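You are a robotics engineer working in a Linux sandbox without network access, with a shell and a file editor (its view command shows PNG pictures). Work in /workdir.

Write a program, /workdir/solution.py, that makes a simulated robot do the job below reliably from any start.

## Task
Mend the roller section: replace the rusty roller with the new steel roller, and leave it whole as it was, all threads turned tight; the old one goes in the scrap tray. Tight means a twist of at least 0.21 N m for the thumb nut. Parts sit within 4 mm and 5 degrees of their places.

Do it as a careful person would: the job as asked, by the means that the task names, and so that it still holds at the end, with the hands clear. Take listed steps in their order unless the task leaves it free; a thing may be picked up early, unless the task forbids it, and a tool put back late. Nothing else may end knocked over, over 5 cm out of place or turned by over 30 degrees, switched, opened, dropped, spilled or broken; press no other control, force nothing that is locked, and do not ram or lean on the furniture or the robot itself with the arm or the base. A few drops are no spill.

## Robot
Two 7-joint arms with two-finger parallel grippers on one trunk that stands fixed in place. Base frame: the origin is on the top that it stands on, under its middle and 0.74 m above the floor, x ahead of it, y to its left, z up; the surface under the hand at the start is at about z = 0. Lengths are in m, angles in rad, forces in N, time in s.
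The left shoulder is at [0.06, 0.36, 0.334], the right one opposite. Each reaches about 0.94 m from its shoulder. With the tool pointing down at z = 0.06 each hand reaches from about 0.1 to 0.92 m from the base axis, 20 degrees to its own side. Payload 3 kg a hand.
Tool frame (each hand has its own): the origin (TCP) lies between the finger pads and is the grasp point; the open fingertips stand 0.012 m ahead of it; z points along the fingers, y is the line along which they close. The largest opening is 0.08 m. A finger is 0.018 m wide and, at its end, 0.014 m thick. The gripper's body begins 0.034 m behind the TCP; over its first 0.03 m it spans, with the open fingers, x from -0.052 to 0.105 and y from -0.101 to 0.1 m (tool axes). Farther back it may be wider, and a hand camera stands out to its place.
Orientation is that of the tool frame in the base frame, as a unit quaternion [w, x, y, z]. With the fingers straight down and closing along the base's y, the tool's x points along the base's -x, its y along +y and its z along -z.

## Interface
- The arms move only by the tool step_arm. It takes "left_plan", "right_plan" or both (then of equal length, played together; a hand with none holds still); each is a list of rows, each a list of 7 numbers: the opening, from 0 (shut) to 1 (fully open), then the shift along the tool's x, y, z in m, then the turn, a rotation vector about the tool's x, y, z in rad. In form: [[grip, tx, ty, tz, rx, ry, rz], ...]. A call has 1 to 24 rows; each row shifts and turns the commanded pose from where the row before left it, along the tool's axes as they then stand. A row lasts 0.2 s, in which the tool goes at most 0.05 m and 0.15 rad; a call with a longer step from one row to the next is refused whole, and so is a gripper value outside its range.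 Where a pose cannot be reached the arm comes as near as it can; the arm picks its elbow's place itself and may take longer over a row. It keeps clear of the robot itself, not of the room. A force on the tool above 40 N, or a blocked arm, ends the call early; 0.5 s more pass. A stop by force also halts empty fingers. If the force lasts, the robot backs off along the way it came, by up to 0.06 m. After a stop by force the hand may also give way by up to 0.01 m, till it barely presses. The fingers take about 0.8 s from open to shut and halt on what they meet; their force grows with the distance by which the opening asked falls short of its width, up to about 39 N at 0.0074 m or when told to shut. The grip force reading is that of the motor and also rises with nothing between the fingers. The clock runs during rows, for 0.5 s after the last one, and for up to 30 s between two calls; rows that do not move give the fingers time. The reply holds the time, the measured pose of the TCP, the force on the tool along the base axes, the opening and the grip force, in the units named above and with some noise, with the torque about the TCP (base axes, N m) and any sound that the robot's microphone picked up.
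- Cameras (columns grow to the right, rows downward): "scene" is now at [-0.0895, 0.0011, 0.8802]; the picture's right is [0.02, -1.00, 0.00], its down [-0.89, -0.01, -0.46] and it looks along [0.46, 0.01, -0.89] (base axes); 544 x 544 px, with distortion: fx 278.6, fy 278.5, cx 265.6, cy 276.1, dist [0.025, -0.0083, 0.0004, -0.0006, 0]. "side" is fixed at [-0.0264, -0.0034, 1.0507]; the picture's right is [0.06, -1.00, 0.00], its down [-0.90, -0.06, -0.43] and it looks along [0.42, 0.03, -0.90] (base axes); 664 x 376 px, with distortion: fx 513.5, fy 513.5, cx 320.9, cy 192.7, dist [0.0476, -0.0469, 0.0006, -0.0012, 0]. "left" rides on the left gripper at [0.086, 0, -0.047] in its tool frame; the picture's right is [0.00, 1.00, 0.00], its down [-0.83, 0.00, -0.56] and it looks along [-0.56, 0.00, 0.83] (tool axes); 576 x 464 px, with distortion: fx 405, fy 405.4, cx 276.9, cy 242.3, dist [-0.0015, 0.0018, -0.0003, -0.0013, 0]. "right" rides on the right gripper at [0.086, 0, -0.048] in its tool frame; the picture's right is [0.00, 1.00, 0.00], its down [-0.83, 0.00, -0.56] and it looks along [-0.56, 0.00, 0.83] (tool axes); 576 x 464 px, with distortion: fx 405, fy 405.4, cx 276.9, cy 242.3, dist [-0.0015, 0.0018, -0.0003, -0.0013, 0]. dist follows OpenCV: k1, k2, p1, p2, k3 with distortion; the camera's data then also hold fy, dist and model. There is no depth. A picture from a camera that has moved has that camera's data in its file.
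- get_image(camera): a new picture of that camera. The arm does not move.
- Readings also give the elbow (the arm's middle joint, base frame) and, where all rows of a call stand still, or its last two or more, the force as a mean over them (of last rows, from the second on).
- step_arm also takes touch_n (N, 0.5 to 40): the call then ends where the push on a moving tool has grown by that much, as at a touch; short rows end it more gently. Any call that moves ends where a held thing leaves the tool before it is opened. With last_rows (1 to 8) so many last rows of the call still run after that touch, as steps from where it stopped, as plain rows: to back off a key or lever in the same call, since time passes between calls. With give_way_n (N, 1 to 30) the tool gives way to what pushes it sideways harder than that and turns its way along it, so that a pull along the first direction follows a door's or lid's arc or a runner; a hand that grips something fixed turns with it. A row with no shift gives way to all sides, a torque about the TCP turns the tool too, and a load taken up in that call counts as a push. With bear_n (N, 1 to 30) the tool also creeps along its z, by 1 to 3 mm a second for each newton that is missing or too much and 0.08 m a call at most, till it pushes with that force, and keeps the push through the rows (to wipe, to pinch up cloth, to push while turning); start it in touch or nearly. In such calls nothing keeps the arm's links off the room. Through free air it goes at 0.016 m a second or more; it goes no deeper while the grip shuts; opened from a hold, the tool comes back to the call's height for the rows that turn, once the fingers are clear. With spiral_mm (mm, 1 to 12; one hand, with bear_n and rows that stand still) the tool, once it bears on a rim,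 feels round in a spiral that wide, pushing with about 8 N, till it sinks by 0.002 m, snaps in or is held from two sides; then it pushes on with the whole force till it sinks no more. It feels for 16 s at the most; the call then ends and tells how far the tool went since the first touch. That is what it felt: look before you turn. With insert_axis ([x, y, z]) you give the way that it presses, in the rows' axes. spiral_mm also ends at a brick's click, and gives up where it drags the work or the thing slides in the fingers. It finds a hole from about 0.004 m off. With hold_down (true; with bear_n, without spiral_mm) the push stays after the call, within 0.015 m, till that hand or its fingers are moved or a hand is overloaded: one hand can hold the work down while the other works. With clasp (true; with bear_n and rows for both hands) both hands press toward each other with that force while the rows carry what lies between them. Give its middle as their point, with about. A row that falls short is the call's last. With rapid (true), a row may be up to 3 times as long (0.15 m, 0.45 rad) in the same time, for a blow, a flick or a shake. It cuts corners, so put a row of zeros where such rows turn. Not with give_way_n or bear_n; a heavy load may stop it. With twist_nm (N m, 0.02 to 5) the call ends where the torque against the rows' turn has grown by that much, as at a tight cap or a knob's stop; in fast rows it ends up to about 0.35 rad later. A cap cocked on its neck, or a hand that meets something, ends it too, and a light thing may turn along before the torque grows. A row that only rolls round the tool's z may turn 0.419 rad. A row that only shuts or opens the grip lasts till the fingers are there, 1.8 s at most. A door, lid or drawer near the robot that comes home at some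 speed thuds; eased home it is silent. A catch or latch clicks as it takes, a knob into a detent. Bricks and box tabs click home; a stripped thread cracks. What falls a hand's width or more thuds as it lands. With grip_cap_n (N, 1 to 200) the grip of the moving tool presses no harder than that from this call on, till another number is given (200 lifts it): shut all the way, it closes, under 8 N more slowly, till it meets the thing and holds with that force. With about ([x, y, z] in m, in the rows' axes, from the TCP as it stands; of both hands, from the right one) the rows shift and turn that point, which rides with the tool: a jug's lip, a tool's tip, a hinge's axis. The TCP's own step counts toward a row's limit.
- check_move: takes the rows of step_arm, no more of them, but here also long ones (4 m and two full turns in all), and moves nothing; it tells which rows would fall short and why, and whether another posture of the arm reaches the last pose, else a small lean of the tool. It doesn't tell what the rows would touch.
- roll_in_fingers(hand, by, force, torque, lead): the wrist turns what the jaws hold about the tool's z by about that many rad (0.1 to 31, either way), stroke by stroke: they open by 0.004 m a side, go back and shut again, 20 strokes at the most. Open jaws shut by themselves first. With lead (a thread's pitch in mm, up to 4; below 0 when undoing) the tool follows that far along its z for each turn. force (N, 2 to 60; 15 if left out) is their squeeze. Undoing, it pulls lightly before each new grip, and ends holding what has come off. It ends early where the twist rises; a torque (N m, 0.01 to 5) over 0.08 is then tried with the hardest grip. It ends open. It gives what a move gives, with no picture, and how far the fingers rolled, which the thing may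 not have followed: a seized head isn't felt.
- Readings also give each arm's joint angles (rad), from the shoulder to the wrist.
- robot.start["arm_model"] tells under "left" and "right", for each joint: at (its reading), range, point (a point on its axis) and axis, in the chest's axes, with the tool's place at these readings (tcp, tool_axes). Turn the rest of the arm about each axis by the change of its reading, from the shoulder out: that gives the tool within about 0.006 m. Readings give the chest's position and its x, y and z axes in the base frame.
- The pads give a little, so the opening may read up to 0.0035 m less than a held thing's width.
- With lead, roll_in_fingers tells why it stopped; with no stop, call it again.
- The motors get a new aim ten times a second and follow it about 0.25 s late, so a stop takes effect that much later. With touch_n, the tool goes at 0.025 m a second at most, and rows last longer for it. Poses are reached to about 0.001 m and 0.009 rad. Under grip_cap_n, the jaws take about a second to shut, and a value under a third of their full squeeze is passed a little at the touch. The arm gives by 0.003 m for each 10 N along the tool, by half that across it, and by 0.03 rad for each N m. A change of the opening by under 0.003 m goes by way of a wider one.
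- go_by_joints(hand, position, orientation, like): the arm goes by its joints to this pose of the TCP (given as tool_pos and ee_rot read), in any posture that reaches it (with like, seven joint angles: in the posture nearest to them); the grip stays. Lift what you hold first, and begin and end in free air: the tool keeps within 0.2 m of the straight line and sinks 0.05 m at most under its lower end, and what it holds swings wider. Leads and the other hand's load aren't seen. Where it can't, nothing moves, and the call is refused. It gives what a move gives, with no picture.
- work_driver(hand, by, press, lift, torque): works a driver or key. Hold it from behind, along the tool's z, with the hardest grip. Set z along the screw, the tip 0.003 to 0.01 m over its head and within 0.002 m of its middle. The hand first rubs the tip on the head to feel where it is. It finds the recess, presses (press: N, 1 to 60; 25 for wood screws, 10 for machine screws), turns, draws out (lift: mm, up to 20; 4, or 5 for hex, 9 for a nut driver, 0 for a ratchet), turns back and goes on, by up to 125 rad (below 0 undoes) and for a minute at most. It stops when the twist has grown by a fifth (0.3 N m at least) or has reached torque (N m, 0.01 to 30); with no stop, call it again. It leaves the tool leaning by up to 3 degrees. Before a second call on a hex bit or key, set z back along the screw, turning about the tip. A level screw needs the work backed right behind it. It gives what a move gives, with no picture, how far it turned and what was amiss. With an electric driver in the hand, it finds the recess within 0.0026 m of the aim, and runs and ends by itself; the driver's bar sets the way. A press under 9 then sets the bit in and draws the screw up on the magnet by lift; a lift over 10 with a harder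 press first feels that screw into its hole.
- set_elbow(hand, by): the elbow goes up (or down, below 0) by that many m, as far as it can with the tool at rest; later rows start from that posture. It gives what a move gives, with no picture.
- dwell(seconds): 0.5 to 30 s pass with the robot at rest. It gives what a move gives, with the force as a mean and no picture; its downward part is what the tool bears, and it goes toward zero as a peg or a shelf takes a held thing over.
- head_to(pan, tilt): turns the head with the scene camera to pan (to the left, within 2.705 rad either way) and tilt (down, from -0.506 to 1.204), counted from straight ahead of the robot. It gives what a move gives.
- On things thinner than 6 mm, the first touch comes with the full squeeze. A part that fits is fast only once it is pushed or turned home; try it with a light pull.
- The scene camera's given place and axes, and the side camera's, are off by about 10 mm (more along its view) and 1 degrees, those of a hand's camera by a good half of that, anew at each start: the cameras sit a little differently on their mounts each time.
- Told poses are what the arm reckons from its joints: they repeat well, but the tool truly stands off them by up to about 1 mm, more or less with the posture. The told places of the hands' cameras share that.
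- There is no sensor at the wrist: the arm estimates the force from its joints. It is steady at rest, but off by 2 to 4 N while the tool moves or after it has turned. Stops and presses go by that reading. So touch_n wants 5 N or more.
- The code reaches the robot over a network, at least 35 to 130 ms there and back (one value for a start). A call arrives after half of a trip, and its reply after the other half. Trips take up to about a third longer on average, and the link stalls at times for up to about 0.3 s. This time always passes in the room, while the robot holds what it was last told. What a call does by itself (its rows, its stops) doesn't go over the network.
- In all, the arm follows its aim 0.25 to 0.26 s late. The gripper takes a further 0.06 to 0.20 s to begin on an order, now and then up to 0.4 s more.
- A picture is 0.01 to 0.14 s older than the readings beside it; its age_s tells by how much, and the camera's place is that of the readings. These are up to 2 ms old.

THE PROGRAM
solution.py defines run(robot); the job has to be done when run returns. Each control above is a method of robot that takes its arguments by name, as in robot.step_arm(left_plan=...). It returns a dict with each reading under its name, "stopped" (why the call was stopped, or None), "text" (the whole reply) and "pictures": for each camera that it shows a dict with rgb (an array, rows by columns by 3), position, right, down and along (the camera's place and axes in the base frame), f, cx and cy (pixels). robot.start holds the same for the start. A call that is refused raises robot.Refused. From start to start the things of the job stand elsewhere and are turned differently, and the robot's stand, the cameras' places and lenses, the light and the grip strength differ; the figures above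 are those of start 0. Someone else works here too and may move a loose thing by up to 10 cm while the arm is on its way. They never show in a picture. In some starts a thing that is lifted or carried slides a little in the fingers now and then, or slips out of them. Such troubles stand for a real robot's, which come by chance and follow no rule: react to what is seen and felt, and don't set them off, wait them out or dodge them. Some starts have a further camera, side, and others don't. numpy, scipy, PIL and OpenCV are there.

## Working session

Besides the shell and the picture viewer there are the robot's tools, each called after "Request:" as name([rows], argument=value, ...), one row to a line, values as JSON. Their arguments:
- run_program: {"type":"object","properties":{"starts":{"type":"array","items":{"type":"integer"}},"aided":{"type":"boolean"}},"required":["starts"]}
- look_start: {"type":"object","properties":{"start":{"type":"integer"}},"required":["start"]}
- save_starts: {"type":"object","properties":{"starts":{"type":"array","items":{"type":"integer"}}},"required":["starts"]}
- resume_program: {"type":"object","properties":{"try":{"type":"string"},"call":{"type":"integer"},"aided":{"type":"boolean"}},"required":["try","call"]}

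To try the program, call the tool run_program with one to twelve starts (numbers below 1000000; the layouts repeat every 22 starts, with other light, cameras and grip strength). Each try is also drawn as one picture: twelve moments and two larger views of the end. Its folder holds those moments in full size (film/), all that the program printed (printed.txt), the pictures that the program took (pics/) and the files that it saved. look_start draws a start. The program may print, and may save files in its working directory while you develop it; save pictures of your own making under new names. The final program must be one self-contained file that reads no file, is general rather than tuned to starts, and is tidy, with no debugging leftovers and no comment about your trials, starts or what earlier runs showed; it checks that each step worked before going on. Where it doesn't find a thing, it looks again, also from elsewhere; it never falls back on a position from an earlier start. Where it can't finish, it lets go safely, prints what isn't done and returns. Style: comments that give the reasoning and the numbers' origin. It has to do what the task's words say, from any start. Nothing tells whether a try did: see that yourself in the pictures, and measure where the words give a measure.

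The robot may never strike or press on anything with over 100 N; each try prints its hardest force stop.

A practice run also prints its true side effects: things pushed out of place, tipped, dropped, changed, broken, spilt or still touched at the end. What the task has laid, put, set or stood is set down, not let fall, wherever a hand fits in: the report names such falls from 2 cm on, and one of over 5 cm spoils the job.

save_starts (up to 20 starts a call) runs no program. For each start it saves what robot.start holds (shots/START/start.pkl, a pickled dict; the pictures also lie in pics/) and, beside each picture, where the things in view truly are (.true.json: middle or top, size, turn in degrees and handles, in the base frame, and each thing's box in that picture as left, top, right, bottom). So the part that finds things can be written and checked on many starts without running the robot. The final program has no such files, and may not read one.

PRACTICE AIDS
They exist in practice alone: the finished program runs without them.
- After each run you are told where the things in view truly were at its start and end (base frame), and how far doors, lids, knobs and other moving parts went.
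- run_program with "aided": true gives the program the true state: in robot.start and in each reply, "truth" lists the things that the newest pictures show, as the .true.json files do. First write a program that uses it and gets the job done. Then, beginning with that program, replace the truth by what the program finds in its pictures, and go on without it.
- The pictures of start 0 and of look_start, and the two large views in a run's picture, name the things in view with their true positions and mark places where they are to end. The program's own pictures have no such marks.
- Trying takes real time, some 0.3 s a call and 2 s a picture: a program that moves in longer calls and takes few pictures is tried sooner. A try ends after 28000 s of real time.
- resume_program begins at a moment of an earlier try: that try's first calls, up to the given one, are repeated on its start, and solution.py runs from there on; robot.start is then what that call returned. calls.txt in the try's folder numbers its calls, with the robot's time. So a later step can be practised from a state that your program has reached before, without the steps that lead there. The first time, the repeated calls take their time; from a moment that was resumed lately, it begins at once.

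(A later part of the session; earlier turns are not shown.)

Request:
run_program(starts=[132,134,135,136,140,143,144,151], aided=true)

```text
start 132: the program ran to its end; ended at 1198 s after 616 calls; force stops 3, the hardest at 43 N; side effects: rs nut0 is still touched; picture: runs/020_start132/film.png
truly, at the start (base frame, m): roller section frame middle [0.354, 0.014, 0.039], turned -80.0 degrees; steel roller middle [0.244, -0.006, 0.045], turned -80.0 degrees; steel roller middle [0.273, 0.345, 0.028], turned -71.0 degrees; steel roller middle [0.391, 0.021, 0.045], turned -80.0 degrees; steel roller middle [0.465, 0.034, 0.045], turned -80.0 degrees; yellow keeper bar middle [0.334, 0.127, 0.057], turned -80.0 degrees; yellow keeper bar middle [0.374, -0.098, 0.057], turned -80.0 degrees; thumb nut middle [0.334, 0.127, 0.072], turned -80.0 degrees; thumb nut middle [0.374, -0.098, 0.072], turned -80.0 degrees; rusty roller middle [0.317, 0.008, 0.045], turned -80.0 degrees; scrap tray top [0.265, -0.315, 0.004], turned -90.0 degrees; leaflet middle [0.695, -0.045, 0.133], turned -91.0 degrees; safety goggles middle [0.68, -0.52, 0.037], turned -65.0 degrees; tool box lid middle [0.689, 0.47, 0.167], turned to -0.0 degrees (shut 0.0, open 105.0); scrap tray middle [0.265, -0.315, 0.02], turned -90.0 degrees; roller cradle middle [0.273, 0.345, 0.01], turned -71.0 degrees
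truly, at the end (base frame, m): roller section frame middle [0.345, 0.029, 0.039], turned -77.0 degrees; steel roller middle [0.236, 0.002, 0.045], turned -77.0 degrees; steel roller middle [0.309, 0.019, 0.045], turned -77.0 degrees; steel roller middle [0.382, 0.036, 0.045], turned -77.0 degrees; steel roller middle [0.455, 0.052, 0.045], turned -77.0 degrees; yellow keeper bar middle [0.319, 0.139, 0.057], turned -77.0 degrees; yellow keeper bar middle [0.371, -0.082, 0.057], turned -77.0 degrees; thumb nut middle [0.319, 0.14, 0.077], turned 65.0 degrees; thumb nut middle [0.371, -0.082, 0.072], turned -52.0 degrees; rusty roller middle [0.265, -0.316, 0.024], turned -90.0 degrees; scrap tray top [0.265, -0.315, 0.004], turned -90.0 degrees; roller cradle middle [0.273, 0.345, 0.01], turned -71.0 degrees; leaflet middle [0.695, -0.045, 0.133], turned -91.0 degrees
truly, parts that move: tool box lid turns from 0 (shut) to 105 (open) degrees: -0 at the start, -0 to -0 on the way, -0 at the end
[ 330   620] Trouble: the new roller sits badly in the fingers.
[ 334   623] Trouble: the new roller sits badly in the fingers.
[ 575  1160] Trouble: the nut does not get tight.
[ 592  1177] Trouble: the thumb nut is stuck.
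[ 616  1198] Trouble: the thumb nut is stuck.
[ 616  1198] Not done: ABORT
[ 616  1198] END cpu 80

start 134: the program ran to its end; ended at 529 s after 263 calls; force stops 0; side effects: rs frame is still touched; picture: runs/020_start134/film.png
truly, at the start (base frame, m): roller section frame middle [0.224, -0.025, 0.039], turned -84.0 degrees; steel roller middle [0.112, -0.036, 0.045], turned -84.0 degrees; steel roller middle [0.344, 0.295, 0.028], turned -64.0 degrees; steel roller middle [0.261, -0.021, 0.045], turned -84.0 degrees; steel roller middle [0.336, -0.014, 0.045], turned -84.0 degrees; yellow keeper bar middle [0.212, 0.088, 0.057], turned -84.0 degrees; yellow keeper bar middle [0.235, -0.139, 0.057], turned -84.0 degrees; thumb nut middle [0.212, 0.088, 0.072], turned -84.0 degrees; thumb nut middle [0.235, -0.139, 0.072], turned -84.0 degrees; rusty roller middle [0.186, -0.029, 0.045], turned -84.0 degrees; scrap tray top [0.265, -0.365, 0.004], turned -90.0 degrees; leaflet middle [0.686, -0.071, 0.133], turned -89.0 degrees; scrap tray middle [0.265, -0.365, 0.02], turned -90.0 degrees; tool box lid middle [0.689, 0.42, 0.167], turned to -0.0 degrees (shut 0.0, open 105.0); safety goggles middle [0.68, -0.57, 0.037], turned -65.0 degrees; roller cradle middle [0.343, 0.295, 0.01], turned -64.0 degrees
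truly, at the end (base frame, m): roller section frame middle [0.224, -0.025, 0.039], turned -84.0 degrees; steel roller middle [0.112, -0.036, 0.045], turned -84.0 degrees; steel roller middle [0.344, 0.295, 0.028], turned -64.0 degrees; steel roller middle [0.261, -0.021, 0.045], turned -84.0 degrees; steel roller middle [0.335, -0.014, 0.045], turned -84.0 degrees; yellow keeper bar middle [0.212, 0.088, 0.057], turned -84.0 degrees; yellow keeper bar middle [0.235, -0.139, 0.057], turned -84.0 degrees; thumb nut middle [0.227, 0.162, 0.008], turned 162.0 degrees; thumb nut middle [0.385, -0.22, 0.008], turned 32.0 degrees; rusty roller middle [0.186, -0.029, 0.045], turned -84.0 degrees; scrap tray top [0.265, -0.365, 0.004], turned -90.0 degrees; roller cradle middle [0.343, 0.295, 0.01], turned -64.0 degrees
truly, parts that move: tool box lid turns from 0 (shut) to 105 (open) degrees: -0 at the start, -0 to -0 on the way, -0 at the end
[ 201   453] Trouble: the part slipped out of the fingers.
[ 216   476] Trouble: the hand met something on its way to the thumb nut.
[ 232   494] Trouble: the hand met something on its way to the thumb nut.
[ 248   512] Trouble: the hand met something on its way to the thumb nut.
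[ 263   529] Trouble: the hand met something on its way to the thumb nut.
[ 263   529] Not done: ABORT
[ 263   529] END cpu 56

start 135: the program ran to its end; ended at 476 s after 243 calls; force stops 0; side effects: none; picture: runs/020_start135/film.png
truly, at the start (base frame, m): roller section frame middle [0.285, 0.085, 0.039], turned -84.0 degrees; steel roller middle [0.173, 0.074, 0.045], turned -84.0 degrees; steel roller middle [0.357, 0.388, 0.028], turned -74.0 degrees; steel roller middle [0.322, 0.089, 0.045], turned -84.0 degrees; steel roller middle [0.397, 0.096, 0.045], turned -84.0 degrees; yellow keeper bar middle [0.273, 0.199, 0.057], turned -84.0 degrees; yellow keeper bar middle [0.296, -0.028, 0.057], turned -84.0 degrees; thumb nut middle [0.273, 0.199, 0.072], turned -84.0 degrees; thumb nut middle [0.296, -0.028, 0.072], turned -84.0 degrees; rusty roller middle [0.248, 0.081, 0.045], turned -84.0 degrees; scrap tray top [0.313, -0.144, 0.004], turned 0.0 degrees; leaflet middle [0.616, -0.015, 0.133], turned -81.0 degrees; tool box lid middle [0.689, 0.52, 0.167], turned to -0.0 degrees (shut 0.0, open 105.0); roller cradle middle [0.357, 0.388, 0.01], turned -74.0 degrees; tool box middle [0.69, 0.52, 0.062], turned -92.0 degrees; scrap tray middle [0.313, -0.144, 0.02], turned 0.0 degrees
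truly, at the end (base frame, m): roller section frame middle [0.285, 0.085, 0.039], turned -84.0 degrees; steel roller middle [0.173, 0.073, 0.045], turned -84.0 degrees; steel roller middle [0.357, 0.388, 0.028], turned -74.0 degrees; steel roller middle [0.322, 0.089, 0.045], turned -84.0 degrees; steel roller middle [0.397, 0.096, 0.045], turned -84.0 degrees; yellow keeper bar middle [0.273, 0.198, 0.057], turned -84.0 degrees; yellow keeper bar middle [0.296, -0.028, 0.057], turned -84.0 degrees; thumb nut middle [0.157, 0.224, 0.008], turned 144.0 degrees; thumb nut middle [0.324, -0.265, 0.008], turned -57.0 degrees; rusty roller middle [0.247, 0.081, 0.045], turned -84.0 degrees; scrap tray top [0.313, -0.144, 0.004], turned 0.0 degrees; roller cradle middle [0.357, 0.388, 0.01], turned -74.0 degrees; scrap tray middle [0.313, -0.144, 0.02], turned 0.0 degrees
truly, parts that move: tool box lid turns from 0 (shut) to 105 (open) degrees: -0 at the start, -0 to -0 on the way, -0 at the end
[ 196   435] Trouble: the part slipped out of the fingers.
[ 210   448] Trouble: the thumb nut is no longer where it was.
[ 221   457] Trouble: the thumb nut is no longer where it was.
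[ 232   466] Trouble: the thumb nut is no longer where it was.
[ 243   476] Trouble: the thumb nut is no longer where it was.
[ 243   476] Not done: ABORT
[ 243   476] END cpu 69

start 136: the program ran to its end; ended at 2403 s after 1045 calls; force stops 0; side effects: none; picture: runs/020_start136/film.png
truly, at the start (base frame, m): roller section frame middle [0.276, 0.13, 0.039], turned -81.0 degrees; steel roller middle [0.165, 0.113, 0.045], turned -81.0 degrees; steel roller middle [0.256, 0.428, 0.028], turned -56.0 degrees; steel roller middle [0.313, 0.136, 0.045], turned -81.0 degrees; steel roller middle [0.387, 0.147, 0.045], turned -81.0 degrees; yellow keeper bar middle [0.259, 0.243, 0.057], turned -81.0 degrees; yellow keeper bar middle [0.293, 0.017, 0.057], turned -81.0 degrees; thumb nut middle [0.259, 0.243, 0.072], turned -81.0 degrees; thumb nut middle [0.293, 0.017, 0.072], turned -81.0 degrees; rusty roller middle [0.239, 0.124, 0.045], turned -81.0 degrees; scrap tray top [0.265, -0.215, 0.004], turned -90.0 degrees; leaflet middle [0.64, 0.072, 0.133], turned -74.0 degrees; tool box lid middle [0.689, 0.57, 0.167], turned to -0.0 degrees (shut 0.0, open 105.0); tool box middle [0.69, 0.57, 0.062], turned -92.0 degrees; roller cradle middle [0.256, 0.428, 0.01], turned -56.0 degrees
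truly, at the end (base frame, m): roller section frame middle [0.276, 0.13, 0.039], turned -81.0 degrees; steel roller middle [0.165, 0.113, 0.045], turned -81.0 degrees; steel roller middle [0.256, 0.428, 0.028], turned -56.0 degrees; steel roller middle [0.313, 0.136, 0.045], turned -81.0 degrees; steel roller middle [0.387, 0.147, 0.045], turned -81.0 degrees; yellow keeper bar middle [0.476, -0.31, 0.007], turned -14.0 degrees; yellow keeper bar middle [0.43, -0.204, 0.007], turned -14.0 degrees; thumb nut middle [0.4, 0.336, 0.008], turned 89.0 degrees; thumb nut middle [0.385, -0.085, 0.008], turned 7.0 degrees; rusty roller middle [0.264, -0.214, 0.024], turned -90.0 degrees; scrap tray top [0.265, -0.215, 0.004], turned -90.0 degrees; roller cradle middle [0.256, 0.428, 0.01], turned -56.0 degrees
truly, parts that move: tool box lid turns from 0 (shut) to 105 (open) degrees: -0 at the start, -0 to -0 on the way, -0 at the end
[ 453   991] Trouble: the new roller is no longer where it was.
[ 655  1446] Trouble: the new roller was not found.
[ 856  1931] Trouble: the new roller was not found.
[ 956  2184] Trouble: the new roller is no longer where it was.
[1045  2403] Not done: ABORT
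[1045  2403] END cpu 615

start 140: the program ran to its end; ended at 493 s after 393 calls; force stops 0; side effects: rs nut0 is still touched; picture: runs/020_start140/film.png
truly, at the start (base frame, m): roller section frame middle [0.298, 0.003, 0.039], turned -77.0 degrees; steel roller middle [0.188, -0.022, 0.045], turned -77.0 degrees; steel roller middle [0.402, 0.345, 0.02], turned 93.0 degrees; steel roller middle [0.334, 0.012, 0.045], turned -77.0 degrees; steel roller middle [0.408, 0.029, 0.045], turned -77.0 degrees; yellow keeper bar middle [0.272, 0.115, 0.057], turned -77.0 degrees; yellow keeper bar middle [0.323, -0.108, 0.057], turned -77.0 degrees; thumb nut middle [0.272, 0.115, 0.072], turned -77.0 degrees; thumb nut middle [0.323, -0.108, 0.072], turned -77.0 degrees; rusty roller middle [0.261, -0.005, 0.045], turned -77.0 degrees; scrap tray top [0.265, -0.365, 0.004], turned -90.0 degrees; tool box lid middle [0.689, 0.42, 0.167], turned to -0.0 degrees (shut 0.0, open 105.0); leaflet middle [0.66, -0.107, 0.133], turned -94.0 degrees; tool box middle [0.69, 0.42, 0.062], turned -92.0 degrees; safety goggles middle [0.68, -0.57, 0.037], turned -65.0 degrees; scrap tray middle [0.265, -0.365, 0.02], turned -90.0 degrees
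truly, at the end (base frame, m): roller section frame middle [0.298, 0.004, 0.039], turned -77.0 degrees; steel roller middle [0.188, -0.022, 0.045], turned -77.0 degrees; steel roller middle [0.402, 0.345, 0.02], turned 93.0 degrees; steel roller middle [0.334, 0.012, 0.045], turned -77.0 degrees; steel roller middle [0.407, 0.029, 0.045], turned -77.0 degrees; yellow keeper bar middle [0.272, 0.115, 0.057], turned -77.0 degrees; yellow keeper bar middle [0.323, -0.107, 0.057], turned -77.0 degrees; thumb nut middle [0.273, 0.114, 0.106], turned 150.0 degrees; thumb nut middle [0.4, -0.251, 0.008], turned -67.0 degrees; rusty roller middle [0.261, -0.005, 0.045], turned -77.0 degrees; scrap tray top [0.265, -0.365, 0.004], turned -90.0 degrees; roller cradle middle [0.25, 0.26, 0.01], turned -90.0 degrees; leaflet middle [0.66, -0.107, 0.133], turned -94.0 degrees
truly, parts that move: tool box lid turns from 0 (shut) to 105 (open) degrees: -0 at the start, -0 to -0 on the way, -0 at the end
[ 245   469] Trouble: the left arm does not reach there.
[ 282   474] Trouble: the left arm does not reach there.
[ 319   479] Trouble: the left arm does not reach there.
[ 356   484] Trouble: the left arm does not reach there.
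[ 393   489] Trouble: the left arm does not reach there.
[ 393   489] Not done: ABORT
[ 393   489] END cpu 66

start 143: the program ran to its end; ended at 1313 s after 776 calls; force stops 0; side effects: none; picture: runs/020_start143/film.png
truly, at the start (base frame, m): roller section frame middle [0.309, -0.143, 0.039], turned -97.0 degrees; steel roller middle [0.197, -0.131, 0.045], turned -97.0 degrees; steel roller middle [0.176, 0.14, 0.028], turned -95.0 degrees; steel roller middle [0.346, -0.148, 0.045], turned -97.0 degrees; steel roller middle [0.421, -0.156, 0.045], turned -97.0 degrees; yellow keeper bar middle [0.322, -0.03, 0.057], turned -97.0 degrees; yellow keeper bar middle [0.296, -0.257, 0.057], turned -97.0 degrees; thumb nut middle [0.322, -0.03, 0.072], turned -97.0 degrees; thumb nut middle [0.296, -0.257, 0.072], turned -97.0 degrees; rusty roller middle [0.272, -0.139, 0.045], turned -97.0 degrees; scrap tray top [0.265, -0.465, 0.004], turned -90.0 degrees; leaflet middle [0.655, -0.273, 0.133], turned -83.0 degrees; scrap tray middle [0.265, -0.465, 0.02], turned -90.0 degrees; tool box lid middle [0.689, 0.32, 0.167], turned to -0.0 degrees (shut 0.0, open 105.0)
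truly, at the end (base frame, m): roller section frame middle [0.309, -0.143, 0.039], turned -97.0 degrees; steel roller middle [0.197, -0.131, 0.045], turned -97.0 degrees; steel roller middle [0.176, 0.14, 0.028], turned -95.0 degrees; steel roller middle [0.346, -0.148, 0.045], turned -97.0 degrees; steel roller middle [0.421, -0.156, 0.045], turned -97.0 degrees; yellow keeper bar middle [0.4, 0.321, 0.007], turned -142.0 degrees; yellow keeper bar middle [0.399, 0.202, 0.007], turned -142.0 degrees; thumb nut middle [0.325, 0.17, 0.008], turned -118.0 degrees; thumb nut middle [0.37, -0.355, 0.008], turned 10.0 degrees; rusty roller middle [0.264, -0.452, 0.024], turned -90.0 degrees; scrap tray top [0.264, -0.465, 0.004], turned -90.0 degrees; scrap tray middle [0.264, -0.465, 0.02], turned -90.0 degrees; safety goggles middle [0.68, -0.67, 0.037], turned -65.0 degrees
truly, parts that move: tool box lid turns from 0 (shut) to 105 (open) degrees: -0 at the start, -0 to -0 on the way, -0 at the end
[ 471   811] Trouble: the rusty roller does not lie in the tray.
[ 623  1143] Trouble: neither arm reaches the rusty roller.
[ 674  1199] Trouble: neither arm reaches the rusty roller.
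[ 725  1255] Trouble: neither arm reaches the rusty roller.
[ 776  1312] Trouble: neither arm reaches the rusty roller.
[ 776  1312] Not done: ABORT
[ 776  1312] END cpu 241

start 144: the program ran to its end; ended at 1277 s after 643 calls; force stops 0; side effects: none; picture: runs/020_start144/film.png
truly, at the start (base frame, m): roller section frame middle [0.311, 0.15, 0.039], turned -80.0 degrees; steel roller middle [0.2, 0.131, 0.045], turned -80.0 degrees; steel roller middle [0.422, 0.457, 0.02], turned 115.0 degrees; steel roller middle [0.348, 0.156, 0.045], turned -80.0 degrees; steel roller middle [0.422, 0.168, 0.045], turned -80.0 degrees; yellow keeper bar middle [0.292, 0.262, 0.057], turned -80.0 degrees; yellow keeper bar middle [0.33, 0.037, 0.057], turned -80.0 degrees; thumb nut middle [0.292, 0.262, 0.072], turned -80.0 degrees; thumb nut middle [0.33, 0.037, 0.072], turned -80.0 degrees; rusty roller middle [0.274, 0.143, 0.045], turned -80.0 degrees; scrap tray top [0.265, -0.165, 0.004], turned -90.0 degrees; tool box lid middle [0.689, 0.62, 0.167], turned to -0.0 degrees (shut 0.0, open 105.0); leaflet middle [0.681, 0.056, 0.133], turned -89.0 degrees; tool box middle [0.69, 0.62, 0.062], turned -92.0 degrees; roller cradle middle [0.25, 0.46, 0.01], turned -90.0 degrees; scrap tray middle [0.265, -0.165, 0.02], turned -90.0 degrees
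truly, at the end (base frame, m): roller section frame middle [0.311, 0.149, 0.039], turned -80.0 degrees; steel roller middle [0.2, 0.131, 0.045], turned -80.0 degrees; steel roller middle [0.275, 0.143, 0.045], turned -80.0 degrees; steel roller middle [0.348, 0.156, 0.045], turned -80.0 degrees; steel roller middle [0.422, 0.168, 0.045], turned -80.0 degrees; yellow keeper bar middle [0.293, 0.262, 0.057], turned -81.0 degrees; yellow keeper bar middle [0.33, 0.037, 0.057], turned -80.0 degrees; thumb nut middle [0.279, 0.309, 0.008], turned -121.0 degrees; thumb nut middle [0.33, 0.037, 0.072], turned 82.0 degrees; rusty roller middle [0.266, -0.164, 0.024], turned 90.0 degrees; scrap tray top [0.265, -0.165, 0.004], turned -90.0 degrees; roller cradle middle [0.25, 0.46, 0.01], turned -90.0 degrees
truly, parts that move: tool box lid turns from 0 (shut) to 105 (open) degrees: -0 at the start, -0 to -0 on the way, -0 at the end
[ 395   784] Trouble: the left arm fell short.
[ 574  1142] Trouble: the thumb nut is not in the fingers.
[ 601  1185] Trouble: the hand met something on its way to the thumb nut.
[ 622  1231] Trouble: the thumb nut is no longer where it was.
[ 643  1276] Trouble: the thumb nut is no longer where it was.
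[ 643  1276] Not done: ABORT
[ 643  1276] END cpu 81

start 151: the program ran to its end; ended at 1428 s after 611 calls; force stops 0; side effects: none; picture: runs/020_start151/film.png
truly, at the start (base frame, m): roller section frame middle [0.23, 0.064, 0.039], turned -85.0 degrees; steel roller middle [0.118, 0.054, 0.045], turned -85.0 degrees; steel roller middle [0.455, 0.361, 0.02], turned 43.0 degrees; steel roller middle [0.267, 0.067, 0.045], turned -85.0 degrees; steel roller middle [0.342, 0.074, 0.045], turned -85.0 degrees; yellow keeper bar middle [0.219, 0.177, 0.057], turned -85.0 degrees; yellow keeper bar middle [0.24, -0.05, 0.057], turned -85.0 degrees; thumb nut middle [0.219, 0.177, 0.072], turned -85.0 degrees; thumb nut middle [0.24, -0.05, 0.072], turned -85.0 degrees; rusty roller middle [0.192, 0.06, 0.045], turned -85.0 degrees; scrap tray top [0.265, -0.265, 0.004], turned -90.0 degrees; tool box lid middle [0.689, 0.52, 0.167], turned to -0.0 degrees (shut 0.0, open 105.0); leaflet middle [0.658, -0.034, 0.133], turned -84.0 degrees; tool box middle [0.69, 0.52, 0.062], turned -92.0 degrees
truly, at the end (base frame, m): roller section frame middle [0.23, 0.064, 0.039], turned -85.0 degrees; steel roller middle [0.118, 0.054, 0.045], turned -85.0 degrees; steel roller middle [0.192, 0.061, 0.045], turned 95.0 degrees; steel roller middle [0.267, 0.067, 0.045], turned -85.0 degrees; steel roller middle [0.342, 0.074, 0.045], turned -85.0 degrees; yellow keeper bar middle [0.22, 0.177, 0.057], turned -85.0 degrees; yellow keeper bar middle [0.239, -0.05, 0.057], turned -85.0 degrees; thumb nut middle [0.219, 0.177, 0.072], turned 162.0 degrees; thumb nut middle [0.24, -0.05, 0.072], turned 82.0 degrees; rusty roller middle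 [0.265, -0.265, 0.024], turned -90.0 degrees; scrap tray top [0.265, -0.265, 0.004], turned -90.0 degrees
truly, parts that move: tool box lid turns from 0 (shut) to 105 (open) degrees: -0 at the start, -0 to -0 on the way, -0 at the end
[ 611  1428] END cpu 61
```

```bash
cd /workdir; ls; ls src; wc -l src/*.py; ls -d tries/* 2>/dev/null | tail -12
```

```text
__pycache__
dbg.py
e1.py
e2.py
e3.py
e4.py
ed.py
ex1.py
ex10.py
ex11.py
ex2.py
ex3.py
ex4.py
ex5.py
ex6.py
ex7.py
ex8.py
ex9.py
exc.py
fv.py
kin.py
lay.py
lg.sh
lib0.py
lib1.py
lib2.py
mk.sh
mont.py
off.py
pics
runs
shots
show.py
solution.py
src
src_old
src_v1
src_v2
start0
t1.py
t10.py
t11.py
t12.py
t13.py
t14.py
t15.py
t16.py
t17.py
t18.py
t19.py
t2.py
t20.py
t21.py
t22.py
t23.py
t24.py
t3.py
t4.py
t5.py
t6.py
t7.py
t8.py
t9.py
tl.py
v
vt.py
a_geom.py
b_model.py
c_vision.py
d_arm.py
e_things.py
f_job.py
   70 src/a_geom.py
  121 src/b_model.py
  259 src/c_vision.py
  176 src/d_arm.py
   49 src/e_things.py
  595 src/f_job.py
 1270 total
```

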